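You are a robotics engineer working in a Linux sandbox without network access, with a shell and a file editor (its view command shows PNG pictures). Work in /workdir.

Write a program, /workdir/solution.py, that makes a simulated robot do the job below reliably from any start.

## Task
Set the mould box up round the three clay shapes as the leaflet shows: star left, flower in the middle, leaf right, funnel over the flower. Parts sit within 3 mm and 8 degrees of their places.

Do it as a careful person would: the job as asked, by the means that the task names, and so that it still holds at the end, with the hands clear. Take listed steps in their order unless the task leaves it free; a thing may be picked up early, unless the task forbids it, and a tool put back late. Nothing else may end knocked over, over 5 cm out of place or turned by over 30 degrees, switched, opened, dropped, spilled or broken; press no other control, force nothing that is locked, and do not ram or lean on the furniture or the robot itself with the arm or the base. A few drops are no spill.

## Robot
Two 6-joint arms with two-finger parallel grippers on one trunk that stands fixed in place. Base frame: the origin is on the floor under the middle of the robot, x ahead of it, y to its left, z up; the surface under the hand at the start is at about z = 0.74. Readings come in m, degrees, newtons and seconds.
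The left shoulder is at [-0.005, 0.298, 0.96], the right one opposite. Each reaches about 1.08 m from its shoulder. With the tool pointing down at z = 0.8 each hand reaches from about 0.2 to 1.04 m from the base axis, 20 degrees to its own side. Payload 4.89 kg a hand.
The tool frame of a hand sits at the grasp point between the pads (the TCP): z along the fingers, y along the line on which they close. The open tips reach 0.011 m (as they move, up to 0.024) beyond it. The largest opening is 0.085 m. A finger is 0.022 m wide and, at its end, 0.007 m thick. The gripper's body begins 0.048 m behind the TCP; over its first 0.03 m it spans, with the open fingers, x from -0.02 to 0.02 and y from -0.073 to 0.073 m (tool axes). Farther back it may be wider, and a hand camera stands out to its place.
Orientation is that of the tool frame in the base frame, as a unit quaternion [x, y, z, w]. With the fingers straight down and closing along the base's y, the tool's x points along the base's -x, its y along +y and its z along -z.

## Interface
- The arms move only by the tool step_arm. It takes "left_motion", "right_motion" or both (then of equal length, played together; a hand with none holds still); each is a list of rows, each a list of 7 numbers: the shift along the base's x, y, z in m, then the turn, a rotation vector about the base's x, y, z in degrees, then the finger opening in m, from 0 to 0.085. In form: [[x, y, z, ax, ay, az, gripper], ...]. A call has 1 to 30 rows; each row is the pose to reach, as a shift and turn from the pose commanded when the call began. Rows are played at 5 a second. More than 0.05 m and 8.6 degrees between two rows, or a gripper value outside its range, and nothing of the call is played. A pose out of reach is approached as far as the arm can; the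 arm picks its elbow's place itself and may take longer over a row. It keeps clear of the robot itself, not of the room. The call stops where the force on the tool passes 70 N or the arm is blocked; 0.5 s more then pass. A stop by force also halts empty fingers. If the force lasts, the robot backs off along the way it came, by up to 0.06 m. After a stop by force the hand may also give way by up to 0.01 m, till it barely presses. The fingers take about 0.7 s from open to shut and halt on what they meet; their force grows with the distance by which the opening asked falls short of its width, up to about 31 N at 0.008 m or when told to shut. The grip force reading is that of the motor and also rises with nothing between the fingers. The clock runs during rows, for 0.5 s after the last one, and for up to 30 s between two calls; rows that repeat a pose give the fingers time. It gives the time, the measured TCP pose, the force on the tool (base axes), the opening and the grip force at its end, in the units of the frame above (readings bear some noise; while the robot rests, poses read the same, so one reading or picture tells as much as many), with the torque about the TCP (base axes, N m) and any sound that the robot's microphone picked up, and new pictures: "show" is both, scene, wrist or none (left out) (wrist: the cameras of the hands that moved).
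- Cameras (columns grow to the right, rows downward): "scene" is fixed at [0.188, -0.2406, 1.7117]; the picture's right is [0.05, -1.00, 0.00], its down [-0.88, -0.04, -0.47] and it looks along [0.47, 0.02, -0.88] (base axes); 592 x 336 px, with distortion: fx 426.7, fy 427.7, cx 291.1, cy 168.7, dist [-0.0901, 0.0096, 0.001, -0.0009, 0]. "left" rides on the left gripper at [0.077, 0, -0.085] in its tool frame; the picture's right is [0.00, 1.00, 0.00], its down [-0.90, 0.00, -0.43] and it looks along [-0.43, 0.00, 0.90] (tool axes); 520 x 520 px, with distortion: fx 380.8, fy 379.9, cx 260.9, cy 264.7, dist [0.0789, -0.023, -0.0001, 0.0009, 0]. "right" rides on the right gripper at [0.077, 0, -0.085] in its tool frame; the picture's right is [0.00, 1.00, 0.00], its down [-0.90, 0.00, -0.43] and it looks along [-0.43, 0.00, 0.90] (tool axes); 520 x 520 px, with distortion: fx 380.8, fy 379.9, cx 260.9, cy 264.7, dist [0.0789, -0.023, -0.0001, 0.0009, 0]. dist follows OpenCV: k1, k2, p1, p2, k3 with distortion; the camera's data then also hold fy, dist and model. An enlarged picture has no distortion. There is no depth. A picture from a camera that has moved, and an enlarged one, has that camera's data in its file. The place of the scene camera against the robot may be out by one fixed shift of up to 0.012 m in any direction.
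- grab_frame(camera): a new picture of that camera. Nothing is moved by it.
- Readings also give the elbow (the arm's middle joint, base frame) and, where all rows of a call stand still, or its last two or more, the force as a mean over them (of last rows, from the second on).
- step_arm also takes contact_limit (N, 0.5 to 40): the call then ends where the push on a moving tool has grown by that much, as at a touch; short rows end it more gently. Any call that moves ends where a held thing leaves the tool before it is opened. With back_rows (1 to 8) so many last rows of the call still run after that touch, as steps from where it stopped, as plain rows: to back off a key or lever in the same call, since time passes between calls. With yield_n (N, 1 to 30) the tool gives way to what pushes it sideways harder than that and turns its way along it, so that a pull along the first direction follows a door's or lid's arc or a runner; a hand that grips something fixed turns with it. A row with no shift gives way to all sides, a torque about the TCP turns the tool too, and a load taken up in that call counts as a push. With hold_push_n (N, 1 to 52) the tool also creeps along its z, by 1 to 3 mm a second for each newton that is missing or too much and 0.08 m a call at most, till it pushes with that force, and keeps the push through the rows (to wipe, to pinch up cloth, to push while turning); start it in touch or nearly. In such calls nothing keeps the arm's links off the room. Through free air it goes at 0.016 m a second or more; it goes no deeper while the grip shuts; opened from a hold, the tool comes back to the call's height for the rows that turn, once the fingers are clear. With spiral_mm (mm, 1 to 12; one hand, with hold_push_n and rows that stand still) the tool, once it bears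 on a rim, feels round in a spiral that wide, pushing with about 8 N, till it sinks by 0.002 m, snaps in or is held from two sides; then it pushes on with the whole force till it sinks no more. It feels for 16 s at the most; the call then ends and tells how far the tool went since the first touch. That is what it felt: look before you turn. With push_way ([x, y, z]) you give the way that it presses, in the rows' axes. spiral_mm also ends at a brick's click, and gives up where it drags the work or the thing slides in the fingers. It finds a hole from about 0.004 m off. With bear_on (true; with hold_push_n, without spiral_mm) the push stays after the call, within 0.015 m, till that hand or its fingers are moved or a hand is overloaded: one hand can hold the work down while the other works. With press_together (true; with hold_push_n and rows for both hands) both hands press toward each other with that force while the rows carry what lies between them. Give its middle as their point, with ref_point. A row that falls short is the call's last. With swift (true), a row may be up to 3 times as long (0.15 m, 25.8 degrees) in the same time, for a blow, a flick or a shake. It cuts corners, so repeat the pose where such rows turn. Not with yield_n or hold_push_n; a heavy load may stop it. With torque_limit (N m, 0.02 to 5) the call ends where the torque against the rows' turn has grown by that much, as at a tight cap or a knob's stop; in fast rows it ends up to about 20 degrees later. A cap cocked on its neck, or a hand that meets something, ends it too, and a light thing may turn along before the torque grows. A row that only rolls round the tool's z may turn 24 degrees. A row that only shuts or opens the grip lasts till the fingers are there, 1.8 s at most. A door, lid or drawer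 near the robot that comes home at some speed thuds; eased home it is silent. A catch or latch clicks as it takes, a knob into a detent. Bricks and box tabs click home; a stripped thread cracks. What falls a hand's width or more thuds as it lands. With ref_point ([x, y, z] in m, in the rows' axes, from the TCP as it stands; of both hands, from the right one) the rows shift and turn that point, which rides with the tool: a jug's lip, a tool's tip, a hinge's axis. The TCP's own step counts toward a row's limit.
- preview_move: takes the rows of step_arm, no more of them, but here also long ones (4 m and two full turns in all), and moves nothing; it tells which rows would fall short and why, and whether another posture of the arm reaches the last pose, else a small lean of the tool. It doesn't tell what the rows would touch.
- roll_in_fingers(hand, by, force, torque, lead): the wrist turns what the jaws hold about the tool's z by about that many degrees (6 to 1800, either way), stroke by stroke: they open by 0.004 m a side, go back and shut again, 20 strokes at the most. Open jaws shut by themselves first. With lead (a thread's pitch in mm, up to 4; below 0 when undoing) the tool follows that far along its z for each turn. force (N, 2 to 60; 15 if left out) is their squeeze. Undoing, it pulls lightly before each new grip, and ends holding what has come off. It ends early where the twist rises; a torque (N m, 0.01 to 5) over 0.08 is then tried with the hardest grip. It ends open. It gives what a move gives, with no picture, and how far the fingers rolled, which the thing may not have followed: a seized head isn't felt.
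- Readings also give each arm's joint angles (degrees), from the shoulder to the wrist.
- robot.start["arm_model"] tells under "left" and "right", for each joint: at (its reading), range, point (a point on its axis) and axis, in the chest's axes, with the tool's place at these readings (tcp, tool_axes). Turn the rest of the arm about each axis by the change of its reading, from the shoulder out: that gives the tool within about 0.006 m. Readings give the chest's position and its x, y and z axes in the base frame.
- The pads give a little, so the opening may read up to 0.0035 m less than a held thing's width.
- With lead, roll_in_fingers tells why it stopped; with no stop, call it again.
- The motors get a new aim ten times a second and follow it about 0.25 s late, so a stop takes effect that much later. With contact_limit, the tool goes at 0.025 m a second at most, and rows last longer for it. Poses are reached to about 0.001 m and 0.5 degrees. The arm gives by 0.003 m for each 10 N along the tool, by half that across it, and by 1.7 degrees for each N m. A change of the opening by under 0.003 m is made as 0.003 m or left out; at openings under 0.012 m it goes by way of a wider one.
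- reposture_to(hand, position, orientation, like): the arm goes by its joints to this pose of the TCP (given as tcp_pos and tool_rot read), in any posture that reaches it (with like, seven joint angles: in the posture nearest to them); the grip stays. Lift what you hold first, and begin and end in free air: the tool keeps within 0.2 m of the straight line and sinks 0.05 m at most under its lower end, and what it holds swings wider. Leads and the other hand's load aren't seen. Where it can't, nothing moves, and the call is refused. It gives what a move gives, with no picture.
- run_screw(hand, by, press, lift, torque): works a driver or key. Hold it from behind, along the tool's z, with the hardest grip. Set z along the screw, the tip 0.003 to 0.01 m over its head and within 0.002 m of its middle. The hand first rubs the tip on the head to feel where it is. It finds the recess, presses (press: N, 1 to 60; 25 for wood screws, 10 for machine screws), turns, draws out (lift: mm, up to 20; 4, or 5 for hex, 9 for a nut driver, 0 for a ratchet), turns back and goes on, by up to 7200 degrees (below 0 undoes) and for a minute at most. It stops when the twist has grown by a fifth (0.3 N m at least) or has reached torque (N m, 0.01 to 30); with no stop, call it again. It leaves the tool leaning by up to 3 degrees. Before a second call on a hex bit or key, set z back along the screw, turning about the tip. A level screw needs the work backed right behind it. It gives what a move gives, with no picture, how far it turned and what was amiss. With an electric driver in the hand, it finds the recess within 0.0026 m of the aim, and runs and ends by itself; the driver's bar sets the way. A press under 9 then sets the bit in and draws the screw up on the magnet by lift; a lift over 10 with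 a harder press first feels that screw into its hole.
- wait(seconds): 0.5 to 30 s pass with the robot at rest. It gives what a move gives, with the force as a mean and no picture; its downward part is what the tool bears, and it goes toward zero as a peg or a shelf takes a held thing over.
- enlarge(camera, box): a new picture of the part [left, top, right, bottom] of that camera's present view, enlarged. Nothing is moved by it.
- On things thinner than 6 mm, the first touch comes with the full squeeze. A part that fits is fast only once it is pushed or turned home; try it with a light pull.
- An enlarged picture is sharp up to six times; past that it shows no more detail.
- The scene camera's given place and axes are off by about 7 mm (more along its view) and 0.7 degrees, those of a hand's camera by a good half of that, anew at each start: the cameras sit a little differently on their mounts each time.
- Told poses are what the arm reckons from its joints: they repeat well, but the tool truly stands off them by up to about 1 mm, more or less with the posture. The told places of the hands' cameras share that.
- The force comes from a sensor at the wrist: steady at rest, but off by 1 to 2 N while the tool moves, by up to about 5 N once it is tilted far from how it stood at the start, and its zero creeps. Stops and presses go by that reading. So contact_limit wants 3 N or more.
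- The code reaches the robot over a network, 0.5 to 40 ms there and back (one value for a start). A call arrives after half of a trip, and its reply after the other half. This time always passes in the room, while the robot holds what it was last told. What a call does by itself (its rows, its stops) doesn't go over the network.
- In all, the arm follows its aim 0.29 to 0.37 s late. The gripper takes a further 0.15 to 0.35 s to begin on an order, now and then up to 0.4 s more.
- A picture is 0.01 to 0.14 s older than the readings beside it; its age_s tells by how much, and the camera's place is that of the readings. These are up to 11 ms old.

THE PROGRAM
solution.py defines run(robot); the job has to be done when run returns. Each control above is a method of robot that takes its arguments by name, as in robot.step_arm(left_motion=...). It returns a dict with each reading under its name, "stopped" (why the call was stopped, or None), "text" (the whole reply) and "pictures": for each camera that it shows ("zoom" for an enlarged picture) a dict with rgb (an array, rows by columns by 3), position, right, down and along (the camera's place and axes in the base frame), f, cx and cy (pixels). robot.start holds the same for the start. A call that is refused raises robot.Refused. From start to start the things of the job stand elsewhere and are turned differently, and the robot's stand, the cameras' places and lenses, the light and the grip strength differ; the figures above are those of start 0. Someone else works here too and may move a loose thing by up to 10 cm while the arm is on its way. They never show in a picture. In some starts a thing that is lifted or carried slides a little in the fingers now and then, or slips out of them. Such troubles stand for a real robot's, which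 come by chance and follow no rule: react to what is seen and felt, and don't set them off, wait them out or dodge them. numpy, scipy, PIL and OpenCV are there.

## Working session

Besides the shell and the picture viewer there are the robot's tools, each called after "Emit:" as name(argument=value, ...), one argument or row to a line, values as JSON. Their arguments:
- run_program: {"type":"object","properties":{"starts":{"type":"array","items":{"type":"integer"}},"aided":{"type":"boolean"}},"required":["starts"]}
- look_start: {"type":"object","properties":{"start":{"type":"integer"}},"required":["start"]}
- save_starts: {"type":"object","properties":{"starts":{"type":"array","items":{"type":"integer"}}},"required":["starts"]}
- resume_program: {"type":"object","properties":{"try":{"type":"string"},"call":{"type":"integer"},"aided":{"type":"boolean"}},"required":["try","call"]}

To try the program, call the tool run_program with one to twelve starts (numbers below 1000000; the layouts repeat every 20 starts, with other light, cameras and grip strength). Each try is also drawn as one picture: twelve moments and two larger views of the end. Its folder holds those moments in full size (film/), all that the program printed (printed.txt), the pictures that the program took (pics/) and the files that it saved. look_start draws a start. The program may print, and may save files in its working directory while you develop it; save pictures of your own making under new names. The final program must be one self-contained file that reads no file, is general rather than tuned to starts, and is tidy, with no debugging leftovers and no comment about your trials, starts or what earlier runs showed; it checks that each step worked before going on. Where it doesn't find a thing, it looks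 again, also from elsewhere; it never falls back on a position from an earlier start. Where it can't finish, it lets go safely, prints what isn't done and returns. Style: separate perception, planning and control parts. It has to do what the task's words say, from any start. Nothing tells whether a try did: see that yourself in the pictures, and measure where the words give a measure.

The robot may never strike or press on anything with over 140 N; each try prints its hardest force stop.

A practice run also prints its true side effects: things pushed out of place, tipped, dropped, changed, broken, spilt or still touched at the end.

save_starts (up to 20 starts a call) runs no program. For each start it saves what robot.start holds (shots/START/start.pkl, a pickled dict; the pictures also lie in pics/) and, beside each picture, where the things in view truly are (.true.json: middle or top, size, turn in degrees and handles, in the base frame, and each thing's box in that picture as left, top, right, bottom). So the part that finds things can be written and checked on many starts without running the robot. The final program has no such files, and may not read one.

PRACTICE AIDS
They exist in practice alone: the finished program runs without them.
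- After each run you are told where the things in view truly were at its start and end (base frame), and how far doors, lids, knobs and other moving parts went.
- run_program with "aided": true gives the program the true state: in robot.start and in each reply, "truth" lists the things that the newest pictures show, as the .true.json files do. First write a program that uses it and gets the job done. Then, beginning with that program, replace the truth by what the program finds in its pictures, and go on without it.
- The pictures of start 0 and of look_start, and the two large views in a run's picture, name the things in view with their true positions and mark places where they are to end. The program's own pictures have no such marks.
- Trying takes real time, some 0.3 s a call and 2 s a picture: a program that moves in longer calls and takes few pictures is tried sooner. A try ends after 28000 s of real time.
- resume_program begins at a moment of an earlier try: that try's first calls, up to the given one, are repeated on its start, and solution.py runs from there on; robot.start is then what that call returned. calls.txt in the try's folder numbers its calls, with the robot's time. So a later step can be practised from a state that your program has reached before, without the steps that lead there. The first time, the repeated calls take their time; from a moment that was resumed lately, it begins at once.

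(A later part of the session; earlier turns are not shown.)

```bash
cd /workdir && cat src/03_robot_model.py src/04_pictures.py src/05_fitting.py src/06_search.py
```

```text
# =============================================================================================
# Models of the robot: gripper shape and arm kinematics
# =============================================================================================

WIDEST = 0.085
PAD_HALF_WIDTH = 11 * MM
PAD_LENGTH = 37.5 * MM
TOOL_DOWN = np.diag([-1.0, 1.0, -1.0])


def tip_reach(opening):
    """How far the fingertips reach beyond the TCP; the linkage swings them out as they close."""
    return np.sqrt(0.0575 ** 2 - (opening / 2 - 0.0057) ** 2) - 0.033


def pad_pieces(opening_mm, thickness):
    """The two pads, whose tips have rounded corners."""
    half, tip = opening_mm / 2, tip_reach(opening_mm * MM) / MM
    outline = [(11, tip - 37.5)] + [(6 + 5 * np.cos(a), tip - 5 + 5 * np.sin(a)) for a in np.radians([0, 30, 60, 90])]
    return [loft(*[(rectangle(-x, x, *sorted((side * half, side * (half + thickness)))), z) for x, z in outline])
            for side in (1, -1)]


@functools.lru_cache(maxsize=None)
def gripper_solid(opening_mm, fingers_only=False):
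    """The gripper with its camera, in the tool frame; all but the fingers a little oversize."""
    half, tip = opening_mm / 2, tip_reach(opening_mm * MM) / MM
    pieces = pad_pieces(opening_mm, 7)
    for side in (1, -1):
        def finger(x, y0, y1, z0, z1):
            return block(-x, x, *sorted((side * y0, side * y1)), z0, z1)
        pieces += [finger(7.5, half + 6.5, half + 13.5, tip - 40, tip - 5.5),
                   finger(14, half + 1, half + 32, tip - 56, tip - 36),
                   finger(19.5, 8, max(half + 33, 62), -95, tip - 50)]
    if not fingers_only:
        pieces += [block(-22, 22, -40, 40, -100, -47), turned((46, -165), (46, -86), corners=12),
                   block(40, 107, -21, 21, -126, -78), block(-62, -30, -21, 21, -122, -70)]
    return Solid(pieces, spacing=3 * MM)


def gripper_at(opening, fingers_only=False):
    return gripper_solid(int(round(opening / MM)), fingers_only)


OPEN_PADS = Solid(pad_pieces(85.2, 6.6), spacing=1 * MM)


class Kinematics:
    """Forward and inverse kinematics of one arm, kept to the posture that it starts in."""

    def __init__(self, start, side):
        model = start["arm_model"][side]
        self.used = [i for i, axis in enumerate(model["axis"]) if any(axis)]
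        chest = rigid(np.array(start["chest axes"], float).T, start["chest position"])
        self.rest = np.array(model["at"], float)[self.used]
        self.points = apply(chest, np.array(model["point"], float)[self.used])
        self.axes = unit(np.array(model["axis"], float)[self.used] @ chest[:3, :3].T)
        self.tool = chest @ rigid(Rotation.from_matrix(np.array(model["tool_axes"]).T).as_matrix(), model["tcp"])
        self.low, self.high = (np.array(model["range"], float)[self.used] + [4, -4]).T
        self.low[2] = max(self.low[2], 12)                                 # elbow not stretched
        self.low[4], self.high[4] = 18, min(self.high[4], 162)             # wrist not singular

    def forward(self, joints):
        """The tool's pose, and a point on and the direction of each joint's axis."""
        motion, points, axes = np.eye(4), [], []
        for point, axis, angle in zip(self.points, self.axes, joints - self.rest):
            points.append(apply(motion, point))
            axes.append(motion[:3, :3] @ axis)
            rotation = spin(axis, angle)
            motion = motion @ rigid(rotation, point - rotation @ point)
        return motion @ self.tool, np.array(points), np.array(axes)

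    def inverse(self, goal, seed=None):
        """Joint angles that reach the pose within their ranges, or None."""
        joints = np.array(self.rest if seed is None else seed, float)
        for _ in range(40):
            pose, points, axes = self.forward(joints)
            error = np.r_[goal[:3, 3] - pose[:3, 3], 0.3 * cv2.Rodrigues(goal[:3, :3] @ pose[:3, :3].T)[0].ravel()]
            if np.linalg.norm(error) < 0.2 * MM and angle_between(pose, goal) < 1:
                joints[5] = (joints[5] + 180) % 360 - 180
                return joints if np.all((joints >= self.low) & (joints <= self.high)) else None
            jacobian = np.c_[np.cross(axes, pose[:3, 3] - points), 0.3 * axes].T
            step = np.degrees(np.linalg.solve(jacobian.T @ jacobian + 1e-5 * np.eye(6), jacobian.T @ error))
            joints += step * min(1.0, 25 / (np.abs(step[:5]).max() + 1e-9))
            joints[:5] = np.clip(joints[:5], self.low[:5] - 3, self.high[:5] + 3)
        return None

    def link_balls(self, joints):
        """Centres of balls of LINK_RADIUS that cover the forearm and the wrist."""
        pose, points, axes = self.forward(joints)
        elbow, wrist = points[2], points[3]
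        chain = [elbow + share * (wrist - elbow) for share in np.linspace(0, 1, 6)]
        return np.array(chain + [points[4], points[5], points[5] + 0.06 * pose[:3, 2]])


LINK_RADIUS = 0.07
# =============================================================================================
# Perception: pictures
# =============================================================================================

class Camera:
    """A hand camera: its lens, and its mount in the tool frame as told and as calibrated."""

    def __init__(self, start, side):
        data = start["pictures"][side]
        tool = rigid(Rotation.from_quat(start[side + "_tool_rot"]).as_matrix(), start[side + "_tcp_pos"])
        self.told_mount = inverse(tool) @ rigid(camera_axes(data), data["position"])
        self.mount = self.told_mount.copy()
        self.f, self.centre = data["f"], np.array([data["cx"], data["cy"]])
        self.size = np.array(data["rgb"].shape[1::-1])


def camera_axes(data):
    return Rotation.from_matrix(np.stack([data["right"], data["down"], data["along"]], 1)).as_matrix()


class Picture:
    """A hand-camera picture free of distortion, with the tool's pose when it was taken."""

    def __init__(self, data, camera, tcp, opening):
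        self.camera, self.opening = camera, opening
        self.tool = rigid(camera_axes(data) @ camera.told_mount[:3, :3].T, tcp)
        self.f, self.centre = float(data["f"]), np.array([data["cx"], data["cy"]], float)
        self.rgb = np.asarray(data["rgb"], np.uint8)
        if data.get("dist") is not None:
            lens = np.array([[self.f, 0, self.centre[0]], [0, data.get("fy", self.f), self.centre[1]], [0, 0, 1]])
            ideal = np.array([[self.f, 0, self.centre[0]], [0, self.f, self.centre[1]], [0, 0, 1]])
            maps = cv2.initUndistortRectifyMap(lens, np.asarray(data["dist"], float), None, ideal,
                                               self.rgb.shape[1::-1], cv2.CV_32FC1)
            self.rgb = cv2.remap(self.rgb, *maps, cv2.INTER_LINEAR, borderMode=cv2.BORDER_REPLICATE)
        self.size = np.array(self.rgb.shape[1::-1])
        self._blurred = {}

    @property
    def pose(self):
        return self.tool @ self.camera.mount

    def project(self, points):
        local = apply(inverse(self.pose), points)
        return local[..., :2] / np.maximum(local[..., 2:], 1e-3) * self.f + self.centre

    def rays(self, pixels):
        flat = (np.asarray(pixels, float) - self.centre) / self.f
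        return np.concatenate([flat, np.ones_like(flat[..., :1])], -1) @ self.pose[:3, :3].T

    def on_level(self, pixels, z):
        """Where the pixels' rays meet the horizontal plane at height z."""
        eye, rays = self.pose[:3, 3], self.rays(pixels)
        return eye + rays * (z - eye[2]) / np.minimum(rays[..., 2:], -1e-3)

    def pixel_size(self, point):
        """The length that one pixel spans at that point."""
        return max(apply(inverse(self.pose), point)[2], 0.02) / self.f

    def holds(self, pixels, border=3):
        return np.all((pixels >= border) & (pixels < self.size - border), axis=-1)

    def blurred(self, sigma):
        sigma = 2 ** (round(2 * np.log2(sigma)) / 2)
        if sigma not in self._blurred:
            if len(self._blurred) > 4:
                self._blurred.clear()
            self._blurred[sigma] = cv2.GaussianBlur(self.rgb.astype(np.float32), (0, 0), sigma)
        return self._blurred[sigma]

    def behind_fingers(self, points, margin=1.2 * MM):
        to_tool = inverse(self.tool)
        fingers = gripper_at(self.opening, fingers_only=True)
        return fingers.hides(apply(to_tool, points), self.camera.mount[:3, 3], margin)


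def sample(image, pixels):
    pixels = np.asarray(pixels, np.float32)
    grid = pixels.reshape(len(pixels), -1, 2)
    values = cv2.remap(image, grid[..., 0], grid[..., 1], cv2.INTER_LINEAR, borderMode=cv2.BORDER_REPLICATE)
    return values.reshape(pixels.shape[:-1] + image.shape[2:])
# =============================================================================================
# Perception: fitting the edges of a solid to pictures
# =============================================================================================

FREE = np.r_[[20 * MM] * 3, np.radians([30, 30, 30])]
NEARBY = np.r_[[3 * MM] * 3, np.radians([8, 8, 8])]
LEVEL = np.r_[20 * MM, 20 * MM, 0.2 * MM, np.radians([0.03, 0.03, 20])]
COARSE_TO_FINE = np.array([4, 2.5, 1.5, 1, 0.7]) * MM
CLEAR_CONTRAST = 0.07


@dataclass
class Fit:
    pose: np.ndarray
    support: float      # the share of the edges in view that the pictures bear out
    seen: int           # how many edge points are in view
    in_sight: float     # the most support there could be; under 1 where other things hide much of it


def hidden(points, eye, hiders):
    """Which points the (solid, pose) pairs hide from the eye."""
    covered = np.zeros(len(points), bool)
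    if len(points):
        middle = points.mean(0)
        spread, ray = np.linalg.norm(points - middle, axis=1).max(), unit(eye - middle)
        for solid, pose in hiders:
            offset, back = apply(pose, solid.centre) - middle, inverse(pose)
            if np.linalg.norm(offset - ray * max(offset @ ray, 0)) < spread + solid.radius:
                covered |= solid.hides(apply(back, points), apply(back, eye), -0.3 * MM)
    return covered


class Edges:
    """The edge points of a solid that a picture should show, and the contrasts found near them."""

    def __init__(self, solid, pose, picture, hiders, reach):
        camera = picture.pose
        eye = camera[:3, 3]
        index, contour = solid.visible_edges(apply(inverse(pose), eye))
        points = apply(pose, solid.points[index])
        tangents = solid.tangents[index] @ pose[:3, :3].T
        keep = picture.holds(picture.project(points))
        if solid is not OPEN_PADS:
            keep &= ~picture.behind_fingers(points)
        keep &= np.abs(np.sum(tangents * unit(points - eye), 1)) < 0.97
        self.unhidden_weight = np.where(contour, 1.0, 0.5)[keep].sum()
        keep[keep] = ~hidden(points[keep], eye, hiders)
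        self.index, self.points, self.weight = index[keep], points[keep], np.where(contour, 1.0, 0.5)[keep]
        self.pixel = picture.pixel_size(apply(pose, solid.centre))
        self.pixels = picture.project(self.points)
        along = unit(picture.project(self.points + 0.1 * MM * tangents[keep]) - self.pixels)
        normals = np.c_[-along[:, 1], along[:, 0]]
        local = apply(inverse(camera), self.points)
        slope = np.c_[normals, -np.sum(normals * local[:, :2], 1) / local[:, 2]]
        self.gradient = slope @ camera[:3, :3].T * (picture.f * self.pixel / local[:, 2:])
        self.offsets = self.strengths = np.zeros((0, 3))
        if len(self.points):
            self._find_contrasts(picture, along, normals, max(reach / self.pixel, 2.5))

    def _find_contrasts(self, picture, along, normals, reach):
        """Keeps the three best steps in colour along each point's normal."""
        sigma = max(0.8, reach / 9, 0.07 * MM / self.pixel)
        stride = sigma * 0.7
        steps = np.arange(-np.ceil(reach / stride) - 2, np.ceil(reach / stride) + 3) * stride
        line = self.pixels[:, None] + normals[:, None] * steps[:, None]
        image = picture.blurred(sigma)
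        profile = sum(sample(image, line + k * 2 * sigma * along[:, None]) for k in (-1, 0, 1)) / 3
        change = np.linalg.norm(profile[:, 2:] - profile[:, :-2], axis=2)
        before, middle, after = change[:, :-2], change[:, 1:-1], change[:, 2:]
        contrast = middle / (profile[:, 2:-2].mean(2) + 40)
        peaks = np.where((middle >= before) & (middle > after), contrast, 0)
        best = np.argsort(-peaks, axis=1)[:, :3]
        fine = 0.5 * (before - after) / np.minimum(before - 2 * middle + after, -1e-6)
        self.offsets = np.take_along_axis(steps[2:-2] + stride * np.clip(fine, -1, 1), best, 1) * self.pixel
        self.strengths = np.clip(np.take_along_axis(peaks, best, 1) / CLEAR_CONTRAST - 0.25, 0, 1)

    def jacobian(self, pivot):
        return np.c_[self.gradient, np.cross(self.points - pivot, self.gradient)]

    def match(self, moved, spread):
        """The offset of the likeliest contrast for each point and its weight in a fit."""
        spread = max(spread, 0.8 * self.pixel)
        weights = self.strengths / (1 + ((self.offsets - moved[:, None]) / spread) ** 2) ** 2
        best = weights.argmax(1)[:, None]
        noise = max(0.15 * MM, 0.4 * self.pixel) * np.sqrt(max(1.0, len(moved) / 40))
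        return (np.take_along_axis(self.offsets, best, 1)[:, 0],
                np.take_along_axis(weights, best, 1)[:, 0] * self.weight / noise ** 2)

    def borne_out(self):
        tolerance = max(0.45 * MM, 0.9 * self.pixel)
        return np.max(self.strengths * np.exp(-(self.offsets / tolerance) ** 4), 1, initial=0)


def solve_step(edges, jacobians, stiffness, pull, reach):
    """Robust least squares over the edges, with a prior of that stiffness that pulls the step."""
    step = np.zeros(len(pull))
    for spread in reach * np.array([0.9, 0.6, 0.4, 0.3]):
        matrix, vector = stiffness.copy(), stiffness @ pull
        for found, jacobian in zip(edges, jacobians):
            if len(jacobian):
                offsets, weights = found.match(jacobian @ step, spread)
                matrix += jacobian.T @ (jacobian * weights[:, None])
                vector += jacobian.T @ (weights * offsets)
        step = np.linalg.solve(matrix, vector)
    return step


def judge(solid, pose, pictures, hiders=()):
    edges = [Edges(solid, pose, picture, hiders, 1 * MM) for picture in pictures]
    weights = np.concatenate([found.weight for found in edges])
    borne_out = np.concatenate([found.borne_out() for found in edges])
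    expected = max(weights.sum(), 0.5 * sum(found.unhidden_weight for found in edges), 10)
    return Fit(pose, float(weights @ borne_out / expected), len(weights), float(weights.sum() / expected))


def fit_pose(solid, pose, pictures, slack=FREE, hiders=(), reaches=COARSE_TO_FINE, expected=None, axes=None):
    """Moves a solid from a nearby pose onto the edges that the pictures show.

    slack is the doubt about the expected pose, along and about the given axes; hiders are
    (solid, pose) pairs that may be in front of it."""
    expected = pose if expected is None else expected
    frame = np.kron(np.eye(2), np.eye(3) if axes is None else axes)
    stiffness = frame @ np.diag(1 / slack ** 2) @ frame.T
    for reach in reaches:
        edges = [Edges(solid, pose, picture, hiders, reach) for picture in pictures]
        pull = np.r_[expected[:3, 3] - pose[:3, 3], np.radians(turn_between(pose, expected))]
        jacobians = [found.jacobian(pose[:3, 3]) for found in edges]
        pose = nudged(pose, solve_step(edges, jacobians, stiffness, pull, reach))
    return judge(solid, pose, pictures, hiders)


def calibrate(camera, base, pictures, whole_view):
    """Finds the camera's true mount and the base's pose, from pictures of the base from several
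    sides and one that shows the open fingers."""
    slack = np.r_[[10 * MM] * 3, np.radians([0.02, 0.02, 5]), [5 * MM] * 3, np.radians([0.4] * 3)]
    for reach in np.array([9, 7, 5, 4, 3, 2, 1.5, 1, 1, 1]) * MM:
        edges = [Edges(BASE, base, picture, (), reach) for picture in pictures]
        edges.append(Edges(OPEN_PADS, whole_view.tool, whole_view, (), reach))
        edges[-1].weight *= 3
        jacobians = [np.c_[found.jacobian(base[:3, 3]) * (picture is not whole_view),
                           -found.jacobian(picture.pose[:3, 3]) @ np.kron(np.eye(2), picture.tool[:3, :3])]
                     for found, picture in zip(edges, pictures + [whole_view])]
        pull = np.r_[np.zeros(3), np.cross(base[:3, 2], UP), (camera.told_mount - camera.mount)[:3, 3],
                     np.radians(turn_between(camera.mount, camera.told_mount))]
        step = solve_step(edges, jacobians, np.diag(1 / slack ** 2), pull, reach)
        base, camera.mount = nudged(base, step[:6]), nudged(camera.mount, step[6:])
    return judge(BASE, base, pictures)
# =============================================================================================
# Perception: finding the pose of a part that may lie any way up
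# =============================================================================================

TEMPLATE_RADIUS, TEMPLATE_SHIFT, EDGE_BINS = 18, 13, 8
TEMPLATE_SIZE = 2 * (TEMPLATE_RADIUS + 2) + 1


def viewing_span(kind):
    return 0.16 + 1.7 * kind.solid.radius


def facing(direction):
    """Axes whose z lies along the direction."""
    z = unit(direction)
    x = unit(np.cross(np.eye(3)[np.argmin(np.abs(z))], z))
    return np.stack([x, np.cross(z, x), z], 1)


def edge_bins(directions):
    return np.round(np.arctan2(directions[..., 1], directions[..., 0]) / np.pi * EDGE_BINS).astype(int) % EDGE_BINS


class Templates:
    """A part's visible edges from all round, as a sparse matrix to correlate with an EdgeField."""

    def __init__(self, kind, count=330, rolls=32):
        solid, span = kind.solid, viewing_span(kind)
        z = 1 - 2 * (np.arange(count) + 0.5) / count
        angle = np.arange(count) * np.pi * (3 - np.sqrt(5))
        directions = np.c_[np.sqrt(1 - z * z)[:, None] * np.c_[np.cos(angle), np.sin(angle)], z]
        self.directions = np.vstack([directions, UP, -UP])
        self.visible = []
        for direction in self.directions:
            index, contour = solid.visible_edges(solid.centre + span * direction)
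            foreshortening = np.linalg.norm(np.cross(solid.tangents[index], direction), axis=1)
            length = np.cumsum(np.where(contour, 1.0, 0.5) * foreshortening)
            self.visible.append(index[np.searchsorted(length, (np.arange(70) + 0.5) / 70 * length[-1])])
        sector = max(2 * np.pi / len(kind.turns), 0.5)
        distinct = np.flatnonzero(np.r_[angle % (2 * np.pi) <= sector, True, True])
        turns = np.array([spin("z", roll) for roll in np.arange(rolls) * 360 / rolls])
        rotations, cells = [], []
        for k in distinct:
            rotation = turns @ facing(-self.directions[k]).T
            points = (solid.points[self.visible[k]] - solid.centre) @ rotation.transpose(0, 2, 1)
            flat = points[..., :2] * span / (span + points[..., 2:]) * TEMPLATE_RADIUS / solid.radius
            column, row = np.moveaxis(np.round(flat).astype(int) + TEMPLATE_SIZE // 2, -1, 0)
            bins = edge_bins(solid.tangents[self.visible[k]] @ rotation.transpose(0, 2, 1))
            rotations.append(rotation)
            cells.append((bins * TEMPLATE_SIZE + row) * TEMPLATE_SIZE + column)
        self.rotations, cells = np.concatenate(rotations), np.concatenate(cells)
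        self.matrix = csr_matrix((np.full(cells.size, 1 / cells.shape[1], np.float32), cells.ravel(),
                                  np.arange(0, cells.size + 1, cells.shape[1])),
                                 shape=(len(cells), EDGE_BINS * TEMPLATE_SIZE ** 2))


templates_of = functools.lru_cache(maxsize=None)(Templates)


class EdgeField:
    """How near each pixel round a spot lies to an edge of each direction, looking straight at it."""

    def __init__(self, picture, spot, radius):
        self.eye = picture.pose[:3, 3]
        self.axes, self.span = facing(spot - self.eye), np.linalg.norm(spot - self.eye)
        self.f = TEMPLATE_RADIUS * self.span / radius
        self.half = TEMPLATE_SIZE // 2 + TEMPLATE_SHIFT
        steps = np.arange(-2 * self.half, 2 * self.half + 1) / (2 * self.f)
        rays = np.stack(np.broadcast_arrays(steps[None, :], steps[:, None], 1.0), -1) @ self.axes.T
        points = self.eye + rays * self.span
        pixels = picture.project(points)
        patch = sample(picture.blurred(max(0.6, 0.3 * picture.f / self.f)), pixels)
        right, down = (cv2.Sobel(patch, cv2.CV_32F, *order) / 4 for order in ((1, 0), (0, 1)))
        changes = np.array([np.linalg.norm(down * np.cos(a) - right * np.sin(a), axis=2)
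                            for a in np.arange(EDGE_BINS) * np.pi / EDGE_BINS])
        strongest = changes.max(0) + 1e-6
        ridge = (strongest / cv2.dilate(strongest, np.ones((5, 5)))) ** 2
        strength = np.clip(strongest / (patch.mean(2) + 40) / (2 * CLEAR_CONTRAST) - 0.2, 0, 1) * ridge
        strength *= picture.holds(pixels)
        self.maps = np.array([cv2.GaussianBlur(cv2.dilate(layer, np.ones((4, 4))), (0, 0), 1.6)[::2, ::2]
                              for layer in (strength * (changes / strongest) ** 5).astype(np.float32)])

    def best_matches(self, templates, count):
        """Rotations and lines of sight of the templates that match best."""
        windows = np.lib.stride_tricks.sliding_window_view(self.maps, (TEMPLATE_SIZE,) * 2, (1, 2))
        scores = templates.matrix @ windows.transpose(0, 3, 4, 1, 2).reshape(templates.matrix.shape[1], -1)
        for k in np.argsort(-scores.max(1))[:count]:
            row, column = np.array(np.unravel_index(scores[k].argmax(), windows.shape[1:3])) - TEMPLATE_SHIFT
            yield self.axes @ templates.rotations[k], self.axes @ [column / self.f, row / self.f, 1]

    def score(self, kind, rotation, centres):
        """How well the part, turned like that, matches with its middle at each of the centres."""
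        solid, templates = kind.solid, templates_of(kind)
        index = templates.visible[np.argmax(templates.directions @ (rotation.T @ (self.eye - centres.mean(0))))]
        points = (centres[:, None] + (solid.points[index] - solid.centre) @ rotation.T - self.eye) @ self.axes
        cells = np.round(points[..., :2] / points[..., 2:] * self.f).astype(int) + self.half
        column, row = np.moveaxis(np.clip(cells, 0, 2 * self.half), -1, 0)
        return self.maps[edge_bins(solid.tangents[index] @ rotation.T @ self.axes), row, column].mean(1)


def pose_gap(kind, first, second, turns=None):
    """Shift and angle between two poses of a part, counting its symmetry."""
    shift = np.linalg.norm(apply(first, kind.solid.centre) - apply(second, kind.solid.centre))
    if len(kind.turns) > 2:
        return shift, tilt_of(inverse(first) @ second)
    return shift, min(angle_between(first, second @ flat_pose(0, 0, 0, turn)) for turn in turns or kind.turns)


def search_pose(kind, spot, pictures, hiders=(), tries=14):
    """The best fit of the part, in any attitude, near the spot."""
    solid = kind.solid
    fields = [EdgeField(picture, spot, solid.radius) for picture in pictures]
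    guesses = []
    for own in fields:
        depths = own.span + np.linspace(-1, 1, 25) * max(0.8 * solid.radius, 18 * MM)
        for rotation, ray in own.best_matches(templates_of(kind), 150):
            centres = own.eye + depths[:, None] * ray
            scores = sum(field.score(kind, rotation, centres) for field in fields)
            scores -= 0.02 * np.abs(np.linspace(-1, 1, len(depths)))
            guesses.append((scores.max(), rigid(rotation, centres[scores.argmax()] - rotation @ solid.centre)))
    all_turns = [turn + extra for turn in kind.turns for extra in (0,) + kind.look_alikes]
    tried, fits = [], []
    for _, pose in sorted(guesses, key=lambda guess: -guess[0]):
        gaps = (pose_gap(kind, pose, other, all_turns) for other in tried)
        if not any(shift < 0.2 * solid.radius and angle < 17 for shift, angle in gaps):
            tried.append(pose)
            reaches = np.r_[0.16, 0.11, 0.07] * solid.radius + 0.5 * MM
            fits.append(fit_pose(solid, pose, pictures, hiders=hiders, reaches=np.r_[reaches, 1.2 * MM]))
            if len(tried) == tries:
                break
    best = sorted(fits, key=lambda fit: -fit.support)[:3]
    variants = [fit.pose for fit in best] + [best[0].pose @ flat_pose(0, 0, 0, turn) for turn in kind.look_alikes]
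    return max((fit_pose(solid, pose, pictures, hiders=hiders, reaches=COARSE_TO_FINE[1:]) for pose in variants),
               key=lambda fit: fit.support)
```

```bash
cd /workdir && cat src/07_colours.py src/08_scene.py src/09_paths.py
```

```text
# =============================================================================================
# Perception: finding things by their colours
# =============================================================================================

TABLE_HEIGHT = 0.74
CELL = 2 * MM


def outline_mask(picture, solid, pose, grow=0):
    """The pixels that a solid covers, grown or shrunk by so many pixels."""
    mask = np.zeros(picture.rgb.shape[:2], np.uint8)
    for piece in solid.pieces:
        corners = apply(pose, piece)
        corners = corners[apply(inverse(picture.pose), corners)[:, 2] > 0.01]
        if len(corners) > 2:
            cv2.fillConvexPoly(mask, cv2.convexHull(np.round(picture.project(corners)).astype(np.int32)), 1)
    return (cv2.dilate if grow > 0 else cv2.erode)(mask, np.ones((2 * abs(grow) + 1,) * 2, np.uint8)) > 0


class Colours:
    """The colours of a picture as warmth (red over blue), greenness and brightness."""

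    def __init__(self, picture):
        self.picture = picture
        red, green, blue = np.log(np.moveaxis(picture.blurred(0.7), -1, 0) + 8.0)
        self.warmth, self.greenness = red - blue, green - (red + blue) / 2
        self.value = picture.blurred(0.7).max(-1)
        small = cv2.resize(self.value.astype(np.uint8), None, fx=0.25, fy=0.25, interpolation=cv2.INTER_AREA)
        self.ground = cv2.resize(cv2.medianBlur(small, 25), tuple(picture.size)).astype(np.float32)
        self.free = ~outline_mask(picture, gripper_at(picture.opening, fingers_only=True), picture.tool, 4)
        self.wood = (self.warmth > 0.3) & (self.warmth < 0.8) & (self.greenness > 0) & (self.greenness < 0.15)
        self.white = (np.abs(self.warmth) < 0.27) & (self.value > 1.25 * self.ground)
        self.cloth = (self.warmth > 0.6) & (self.greenness > 0.25)

    def of_part(self, colour, board, base):
        """Which pixels have that colour of the parts."""
        warmth, greenness, value = self.warmth, self.greenness, self.value
        if colour == "blue":
            return (warmth < -0.17) & (greenness > 0.015) & (value > 1.05 * np.minimum(self.ground, 90))
        if colour == "pink":
            return (greenness < -0.07) & (warmth < 0.5) & (value > 90)
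        if colour == "brown":
            return (warmth > 0.5) & (greenness < -0.04 * warmth)
        if colour == "orange":
            sides = (warmth > 0.66) & (warmth + value / 250 > 1.55) & (greenness > -0.03) & (greenness < 0.25)
            sides = cv2.morphologyEx(sides.astype(np.uint8), cv2.MORPH_OPEN, np.ones((3, 3), np.uint8))
            beside = cv2.distanceTransform(1 - sides, cv2.DIST_L2, 3) < 25 * MM / self.picture.pixel_size(board[:3, 3])
            return (sides > 0) | (beside & (value > 1.2 * self.ground) & (warmth > 0.05))   # the tops glare
        on_base = outline_mask(self.picture, BASE, base, 3)
        on_wood = outline_mask(self.picture, BOARD, board, -3) & ~on_base
        ground = self.ground.copy()
        grey = np.abs(warmth) < 0.27
        for region in (on_base, ~on_base & ~on_wood):
            if (region & grey & self.free).any():
                ground[region] = np.minimum(ground[region], 1.3 * np.median(value[region & grey & self.free]))
        return grey & (warmth > -0.05) & (np.abs(greenness) < 0.07) & (value > np.where(on_wood, 70, 1.22 * ground))


colours_of = functools.lru_cache(maxsize=12)(Colours)


class Plan:
    """A level grid on which pictures vote for what lies in each cell."""

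    def __init__(self, frame, x0, x1, y0, y1):
        cells = np.stack(np.meshgrid(np.arange(x0, x1, CELL), np.arange(y0, y1, CELL), [0.0], indexing="ij"), -1)
        self.points = apply(frame, cells[:, :, 0])

    def votes(self, pictures, shown, usable=None, lift=0.0):
        """The share of the pictures that see a cell which show the mask there, and their number."""
        ayes, voters = np.zeros((2,) + self.points.shape[:2], np.float32)
        for picture, mask, free in zip(pictures, shown, usable or [colours_of(each).free for each in pictures]):
            pixels = picture.project(self.points + lift * UP)
            sees = sample(free.astype(np.float32), pixels) * picture.holds(pixels, 8)
            ayes += sees * sample(mask.astype(np.float32), pixels)
            voters += sees
        return ayes / np.maximum(voters, 0.5), voters

    def patches(self, mask, thinnest):
        """The cells of each connected patch of the mask, largest first, without thin strands."""
        disc = cv2.getStructuringElement(cv2.MORPH_ELLIPSE, (int(thinnest / CELL) | 1,) * 2)
        count, labels = cv2.connectedComponents(cv2.morphologyEx(mask.astype(np.uint8), cv2.MORPH_OPEN, disc))
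        return sorted((labels == k for k in range(1, count)), key=lambda cells: -cells.sum())

    def rectangle_round(self, cells):
        """The pose of the rectangle round the cells, with y along its length, and its two sizes."""
        (x, y), sizes, yaw = cv2.minAreaRect(self.points[cells][:, :2].astype(np.float32) / MM)
        yaw += 90 * (sizes[0] > sizes[1])
        return flat_pose(x * MM, y * MM, self.points[0, 0, 2], (yaw + 90) % 180 - 90), np.sort(sizes) * MM


def find_board(pictures):
    """The board's pose, or None."""
    plan = Plan(flat_pose(0, 0, TABLE_HEIGHT + BOARD_HEIGHT), 0.2, 1.2, -0.8, 0.8)
    wood = plan.patches(plan.votes(pictures, [colours_of(each).wood for each in pictures])[0] > 0.45, 6 * MM)
    if not wood:
        return None
    board, sizes = plan.rectangle_round(np.any([cells for cells in wood if cells.sum() > wood[0].sum() / 8], 0))
    return board if np.abs(sizes - np.ptp(BOARD.corners, axis=0)[:2]).max() < 0.05 else None


def find_base(pictures, board):
    """The base's rough pose: a rectangle on the board that is not wood, with its label in front."""
    plan = Plan(shifted(board, BASE_HEIGHT * UP), -0.16, 0.16, -0.37, 0.37)
    other = plan.votes(pictures, [~colours_of(each).wood for each in pictures])[0]
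    white = plan.votes(pictures, [colours_of(each).white for each in pictures])[0]
    for cells in plan.patches(other > 0.6, 70 * MM):
        pose, sizes = plan.rectangle_round(cells)
        if np.abs(sizes - np.ptp(BASE.corners, axis=0)[:2]).max() < 0.035:
            x, y, _ = np.moveaxis(apply(inverse(pose), plan.points), -1, 0)
            front, back = (white[(np.abs(x - side * 0.056) < 0.012) & (np.abs(y) < 0.03)].mean() for side in (-1, 1))
            return pose @ flat_pose(0, 0, 0, 180 * (back > front + 0.1))
    return None


def find_clutter(pictures, board):
    """Heaps of cloth beside the board, as solids in the robot's frame."""
    plan = Plan(board, -0.4, 0.2, -0.75, 0.75)
    cloth = plan.votes(pictures, [colours_of(each).cloth for each in pictures])[0] > 0.55
    heaps = []
    for cells in plan.patches(cv2.morphologyEx(np.uint8(cloth), cv2.MORPH_CLOSE, np.ones((9, 9))), 25 * MM):
        foot = cv2.approxPolyDP(cv2.convexHull(plan.points[cells][:, :2].astype(np.float32) / MM), 4, True)[:, 0]
        floor = (board[2, 3] - BOARD_HEIGHT) / MM
        top = (foot + foot.mean(0)) / 2
        heaps.append(Solid([loft((foot, floor), (foot, floor + 25), (top, floor + 140))], 10 * MM))
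    return heaps


def find_spots(colour, pictures, board, base, known):
    """Points where the pictures agree on a part's colour, apart from the known (solid, pose) pairs."""
    shown = [colours_of(picture).of_part(colour, board, base) for picture in pictures]
    usable = [colours_of(picture).free & ~np.any([outline_mask(picture, *thing, grow=3) for thing in known], 0)
              for picture in pictures]
    plan = Plan(board, -0.4, 0.165, -0.5, 0.5)
    on_base = BASE.depth(apply(inverse(base), plan.points)) < 0.01
    lifts = np.array([0, 10, 20, 32, 46, 62]) * MM
    layers = []
    for lift, likelihood in zip(lifts, (1, 1, 0.9, on_base, on_base, on_base)):
        share, voters = plan.votes(pictures, shown, usable, lift)
        layers.append(likelihood * cv2.GaussianBlur(share * np.minimum(voters / 1.9, 1), (0, 0), 1.2))
    layers, spots = np.array(layers), []
    for cells in plan.patches(layers.max(0) > 0.45, 5 * MM):
        weights = np.maximum(layers[:, cells] - 0.6 * layers[:, cells].max(), 0) ** 2
        spots.append(weights.sum(0) @ plan.points[cells] / weights.sum() + UP * (weights.sum(1) @ lifts) / weights.sum())
    return spots
# =============================================================================================
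# Perception: what stands where
# =============================================================================================

COLOURS = ("blue", "pink", "orange", "brown", "pale")
LEAST_SUPPORT = 0.45


@dataclass(eq=False)
class Part:
    kind: Kind
    pose: np.ndarray
    seat: int = None        # the index of the place that it sits in
    measured: bool = False  # whether its pose was found from close by
    tries: int = 0

    @property
    def middle(self):
        return apply(self.pose, self.kind.solid.centre)


@dataclass
class Scene:
    board: np.ndarray
    base: np.ndarray
    clutter: list = field(default_factory=list)
    parts: list = field(default_factory=list)
    unknown: list = field(default_factory=list)     # room that parts not yet found may take up

    def move_base(self, pose):
        pose = flat_pose(*pose[:3, 3], yaw_of(pose))
        for part in self.parts:
            if part.seat is not None:
                part.pose = pose @ inverse(self.base) @ part.pose
        self.base = pose

    def hiders(self, *without):
        """The (solid, pose) pairs of the kit, without the given parts."""
        return [(BOARD, self.board), (BASE, self.base)] + self.part_solids(*without)

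    def part_solids(self, *without):
        return [(part.kind.solid, part.pose) for part in self.parts if part not in without]

    def surroundings(self):
        return [(BEHIND_BOARD, self.board)] + [(heap, np.eye(4)) for heap in self.clutter]

    def solids(self, *without):
        return self.hiders(*without) + self.surroundings() + self.unknown + [(TABLE, self.board)]

    def missing(self, kind):
        return len(kind.places) - sum(part.kind is kind for part in self.parts)

    def free_seats(self, kind):
        taken = [part.seat for part in self.parts if part.kind is kind]
        return [seat for seat in range(len(kind.places)) if seat not in taken]

    def holds(self, point):
        """Whether a known part is at that point."""
        return any(solid.depth(apply(inverse(pose), point)) < 5 * MM for solid, pose in self.part_solids())

    def seat_error(self, kind, pose, seat):
        """How far (m, degrees) a part in that pose is from sitting in the seat."""
        turns = [turn + extra for turn in kind.turns for extra in (0,) + kind.look_alikes]
        return pose_gap(kind, pose, self.base @ kind.places[seat], turns)

    def sits(self, kind, pose, seat, leniency=1.0):
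        shift, angle = self.seat_error(kind, pose, seat)
        return shift < 1.6 * MM * leniency and angle < 4.5 * leniency

    def settle(self, part):
        """Notes that the part is in place if it sits in a free seat."""
        for seat in self.free_seats(part.kind):
            if self.sits(part.kind, part.pose, seat, 1.3):
                part.pose, part.seat = self.base @ part.kind.places[seat], seat


def best_pictures(point, pictures, hiders, count=3):
    """The pictures that show the point largest, and from different sides."""
    left = [picture for picture in pictures if picture.holds(picture.project(point), 15)
            and not picture.behind_fingers(point[None], 6 * MM)[0]
            and not hidden(point[None] + 5 * MM * UP, picture.pose[:3, 3], hiders)[0]]
    chosen = []

    def cost(picture):
        alike = max([unit(picture.pose[:3, 3] - point) @ unit(other.pose[:3, 3] - point) for other in chosen] + [0.8])
        return picture.pixel_size(point) * (1 + 4 * (alike - 0.8))

    while left and len(chosen) < count:
        chosen.append(min(left, key=cost))
        left.remove(chosen[-1])
    return chosen


def recheck_parts(scene, pictures):
    """Forgets the loose parts that are no longer where they were, and marks the seated ones that
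    seem to have shifted as loose, so that they get a closer look."""
    for part in list(scene.parts):
        hiders = scene.hiders(part)
        views = best_pictures(part.middle, pictures, [], 4)
        if not views:
            continue
        fit = fit_pose(part.kind.solid, part.pose, views, NEARBY, hiders, COARSE_TO_FINE[1:])
        gone = fit.seen > 30 and fit.support < LEAST_SUPPORT * fit.in_sight - 0.1
        part.measured = False
        if part.seat is None:
            if gone:
                scene.parts.remove(part)
        elif fit.in_sight > 0.9:
            in_seat = fit_pose(part.kind.solid, part.pose, views, NEARBY / 8, hiders, COARSE_TO_FINE[3:])
            if gone or fit.support > in_seat.support + 0.1 and not scene.sits(part.kind, fit.pose, part.seat, 1.6):
                part.seat = None


def find_walls_in_rack(scene, pictures):
    slack = np.r_[1 * MM, 10 * MM, 1 * MM, np.radians([2, 2, 1])]
    for slot in RACK_SLOTS:
        pose = scene.board @ slot
        views = best_pictures(pose[:3, 3] + 0.05 * UP, pictures, scene.hiders(), 4)
        if views and not any(part.kind in WALLS and distance(part.pose, pose) < 0.025 for part in scene.parts):
            fit, kind = max(((fit_pose(kind.solid, pose, views, slack, scene.hiders(), COARSE_TO_FINE[1:]), kind)
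                             for kind in WALLS), key=lambda pair: pair[0].support)
            if fit.support > LEAST_SUPPORT and scene.missing(kind):
                scene.parts.append(Part(kind, fit.pose))


def colour_share(scene, kind, pose, pictures):
    """How much of the part's outline has its colour in the pictures."""
    shown = [colours_of(picture).of_part(kind.colour, scene.board, scene.base)
             [outline_mask(picture, kind.solid, pose) & colours_of(picture).free] for picture in pictures]
    return float(np.mean([pixels.sum() / max(len(pixels), 1) for pixels in shown]))


def rests(scene, kind, pose):
    """Whether a part in that pose would lie on something, sunk into it by no more than its peg."""
    return -13 * MM < Obstacles(scene.hiders() + [(TABLE, scene.board)]).gap(kind.solid, pose, 0.01) < 5 * MM


def identify(scene, colour, sightings):
    """Adds the missing parts of that colour that fit best at the (spot, pictures) sightings."""
    found = []
    for (spot, views), kind in itertools.product(sightings, KINDS):
        if len(views) > 1 and kind.colour == colour and scene.missing(kind):
            fit = search_pose(kind, spot, views, scene.hiders())
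            if rests(scene, kind, fit.pose):
                found.append((fit.support * min(1, colour_share(scene, kind, fit.pose, views) / 0.4), Part(kind, fit.pose)))
    for score, part in sorted(found, key=lambda pair: -pair[0]):
        if score > LEAST_SUPPORT and scene.missing(part.kind) and not scene.holds(part.middle):
            scene.parts.append(part)


def unexplained_spots(scene, colour, pictures):
    """Spots of a colour of which parts are missing, where no known part is."""
    if not any(scene.missing(kind) for kind in KINDS if kind.colour == colour):
        return []
    known = scene.surroundings() + scene.part_solids() + [(LABEL_SOLID, scene.base)]
    return [spot for spot in find_spots(colour, pictures, scene.board, scene.base, known) if not scene.holds(spot)][:6]


def take_stock(scene, pictures):
    """Brings the scene's list of parts up to date with pictures of the whole board."""
    recheck_parts(scene, pictures)
    find_walls_in_rack(scene, pictures)
    for colour in COLOURS:
        spots = unexplained_spots(scene, colour, pictures)
        identify(scene, colour, [(spot, best_pictures(spot, pictures, scene.hiders())) for spot in spots])


def turn_peg_by_slot(scene, part):
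    """Where the part stands in a slot, gives its peg the slot's direction; returns whether it does."""
    for slot in [scene.board @ slot for slot in SHAPE_SLOTS] + [scene.base @ kind.places[0] for kind in SHAPES]:
        for turn in (0,) + part.kind.look_alikes:
            pose = part.pose @ flat_pose(0, 0, 0, turn)
            shift, angle = pose_gap(part.kind, pose, slot)
            if shift < 5 * MM and angle < 12:
                part.pose = pose
                return True
    return False


def turn_peg_by_sight(scene, part, pictures):
    """Gives the part's peg the direction that the pictures show; returns whether they show it clearly."""
    poses = [part.pose @ flat_pose(0, 0, 0, turn) for turn in (0,) + part.kind.look_alikes]
    slack = np.r_[[0.3 * MM] * 3, np.radians([0.5, 0.5, 1])]
    fits = [fit_pose(PEG_SOLID, pose, pictures, slack, scene.hiders(part) + [(part.kind.solid, pose)], [1 * MM] * 2)
            for pose in poses]
    scores = np.array([(fit.support + 0.03) / (fit.in_sight + 0.08) for fit in fits])
    part.pose = poses[scores.argmax()]
    return fits[scores.argmax()].seen > 24 and scores.max() > max(0.6, np.sort(scores)[-2] + 0.2)


def seat_shift(scene, target, pictures):
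    """How far the tops of the walls that a part has to meet stand off their places."""
    slack = np.r_[0.2 * MM, 0.5 * MM, 0.1 * MM, np.radians([1, 0.1, 0.3])]
    shifts = collections.defaultdict(list)
    for wall in scene.parts:
        if wall.kind in WALLS and wall.seat is not None:
            pose, corner = scene.base @ wall.kind.places[wall.seat], wall.kind.solid.corners.max(0)
            along, across, _ = apply(inverse(pose), target[:3, 3])
            top = np.array([np.clip(along, -corner[0], corner[0]), 0, corner[2]])
            if np.hypot(along - top[0], across) < 45 * MM:
                fit = fit_pose(wall.kind.solid, pose, pictures, slack, scene.hiders(wall), COARSE_TO_FINE[2:],
                               axes=pose[:3, :3])
                if fit.support > LEAST_SUPPORT * fit.in_sight:
                    shifts[wall.kind].append(pose[:3, 1] * ((apply(fit.pose, top) - apply(pose, top)) @ pose[:3, 1]))
    return sum((np.mean(values, axis=0) for values in shifts.values()), np.zeros(3))
# =============================================================================================
# Planning: clearance, paths and viewpoints
# =============================================================================================

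TRAVEL_GAP = 14 * MM


class Trouble(Exception):
    """A step did not work; the message tells what was seen or felt."""


class Obstacles:
    """Solids to keep clear of, and balls that cover the other arm."""

    def __init__(self, solids, balls=()):
        self.balls, self.items = np.reshape(balls, (-1, 3)), []
        for solid, pose in solids:
            corners = apply(pose, solid.corners)
            self.items.append((solid, inverse(pose), apply(pose, solid.points), corners.min(0), corners.max(0)))

    def gap(self, solid, pose, limit):
        """The least distance between the solid in that pose and the obstacles, up to the limit."""
        def within(points, low, high):
            return points[np.all((points > low - limit) & (points < high + limit), axis=1)]

        points, back, gap = apply(pose, solid.points), inverse(pose), limit
        low, high = points.min(0), points.max(0)
        for other, other_back, other_points, other_low, other_high in self.items:
            if np.all(other_low < high + limit) and np.all(other_high > low - limit):
                for body, to_body, near in ((other, other_back, within(points, other_low, other_high)),
                                            (solid, back, within(other_points, low, high))):
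                    gap = min(gap, body.depth(apply(to_body, near)).min()) if len(near) else gap
        if len(self.balls):
            gap = min(gap, solid.depth(apply(back, self.balls)).min() - LINK_RADIUS)
        return gap

    def point_gaps(self, points, limit):
        """The distance of each point from the solids, up to the limit."""
        gaps = np.full(points.shape[:-1], limit)
        for solid, back, _, low, high in self.items:
            near = np.all((points > low - limit) & (points < high + limit), axis=-1)
            if near.any():
                gaps[near] = np.minimum(gaps[near], solid.depth(apply(back, points[near])))
        return gaps

    def arm_is_clear(self, kinematics, joints):
        balls = kinematics.link_balls(joints)
        apart = np.linalg.norm(balls[:, None] - self.balls, axis=2).min(initial=np.inf) > 2 * LINK_RADIUS
        return apart and all(solid.depth(apply(back, balls)).min() > LINK_RADIUS for solid, back, *_ in self.items)

    def joints_for(self, kinematics, pose, seed=None):
        """Joint angles that reach the pose with the arm clear, or None."""
        joints = kinematics.inverse(pose, seed)
        return joints if joints is not None and self.arm_is_clear(kinematics, joints) else None


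def backed_off(tool, length):
    return tool @ flat_pose(0, 0, -length)


def plan_travel(hand, goal, obstacles):
    """Waypoints that rise as far as is needed, cross over, and come down to the goal."""
    kinematics, start = hand.kinematics, hand.aim
    bodies = [(gripper_at(hand.opening), np.eye(4))] + ([(hand.load.kind.solid, hand.held)] if hand.load else [])

    def crossing(ends, first, last, straight):
        count = int(np.ceil(max(distance(*ends) / 0.025, np.abs(last - first).max() / 8, 1)))
        path, joints = [], first
        for share in np.linspace(0, 1, count + 1):
            blend = first + share * (last - first)
            pose = kinematics.forward(blend)[0]
            if straight:
                pose = rigid(pose[:3, :3], between(*ends, share)[:3, 3])
            before, joints = joints, obstacles.joints_for(kinematics, pose, blend)
            if joints is None or np.abs(joints - before)[:5].max() > 20:
                return None
            if any(obstacles.gap(solid, pose @ offset, TRAVEL_GAP) < TRAVEL_GAP for solid, offset in bodies):
                return None
            path.append(pose)
        return path[1:-1]

    for straight in (True, False):
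        for level in min(start[2, 3], goal[2, 3]) + np.arange(0, 0.4, 0.015):
            ends = [shifted(pose, UP * max(0, level - pose[2, 3])) for pose in (start, goal)]
            first, last = kinematics.inverse(ends[0], hand.joints), kinematics.inverse(ends[1])
            if first is not None and last is not None:
                path = crossing(ends, first, last, straight)
                if path is not None:
                    rises, sinks = (distance(end, pose) > 1 * MM for end, pose in zip(ends, (start, goal)))
                    return [ends[0]] * 2 * rises + path + [ends[1]] * 2 * sinks + [goal]
    raise Trouble(f"no clear path for the {hand.side} hand to {goal[:3, 3].round(3)}")


def view_direction(heading, slant):
    return spin("z", heading) @ spin("y", -slant) @ -UP


def view_pose(camera, point, span, heading, slant):
    """The tool pose that looks at the point from span away, slant degrees off the vertical."""
    along = camera.mount[:3, 2]
    rotation = spin("z", heading) @ spin("y", np.degrees(np.arctan2(-along[0], along[2])) - slant) @ TOOL_DOWN
    return rigid(rotation, point - rotation @ (span * along + camera.mount[:3, 3]))


def plan_view(hand, obstacles, point, span, heading, slants, targets=(), hiders=(), earlier=()):
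    """The pose nearest to the wished heading and first slant from which the hand sees most of the
    target points, and from another side than the earlier pictures; None if there is none."""
    options = []
    for turn, (rank, slant) in itertools.product(range(-180, 180, 20), enumerate(slants)):
        direction = view_direction(heading + turn, slant)
        alike = max([direction @ unit(point - picture.pose[:3, 3]) for picture in earlier] + [0.78])
        covered = hidden(np.reshape(targets, (-1, 3)), point - span * direction, hiders)
        cost = abs(turn) / 120 + 0.3 * rank + 12 * (alike - 0.78) + 8 * covered.sum() / max(len(covered), 1)
        options += [(cost + extra, span * factor, heading + turn, slant) for factor, extra in ((1, 0), (1.25, 0.7))]
    for _, *view in sorted(options):
        pose = view_pose(hand.camera, point, *view)
        if obstacles.gap(gripper_at(hand.opening), pose, TRAVEL_GAP) >= TRAVEL_GAP:
            if obstacles.joints_for(hand.kinematics, pose) is not None:
                return pose
    return None
```

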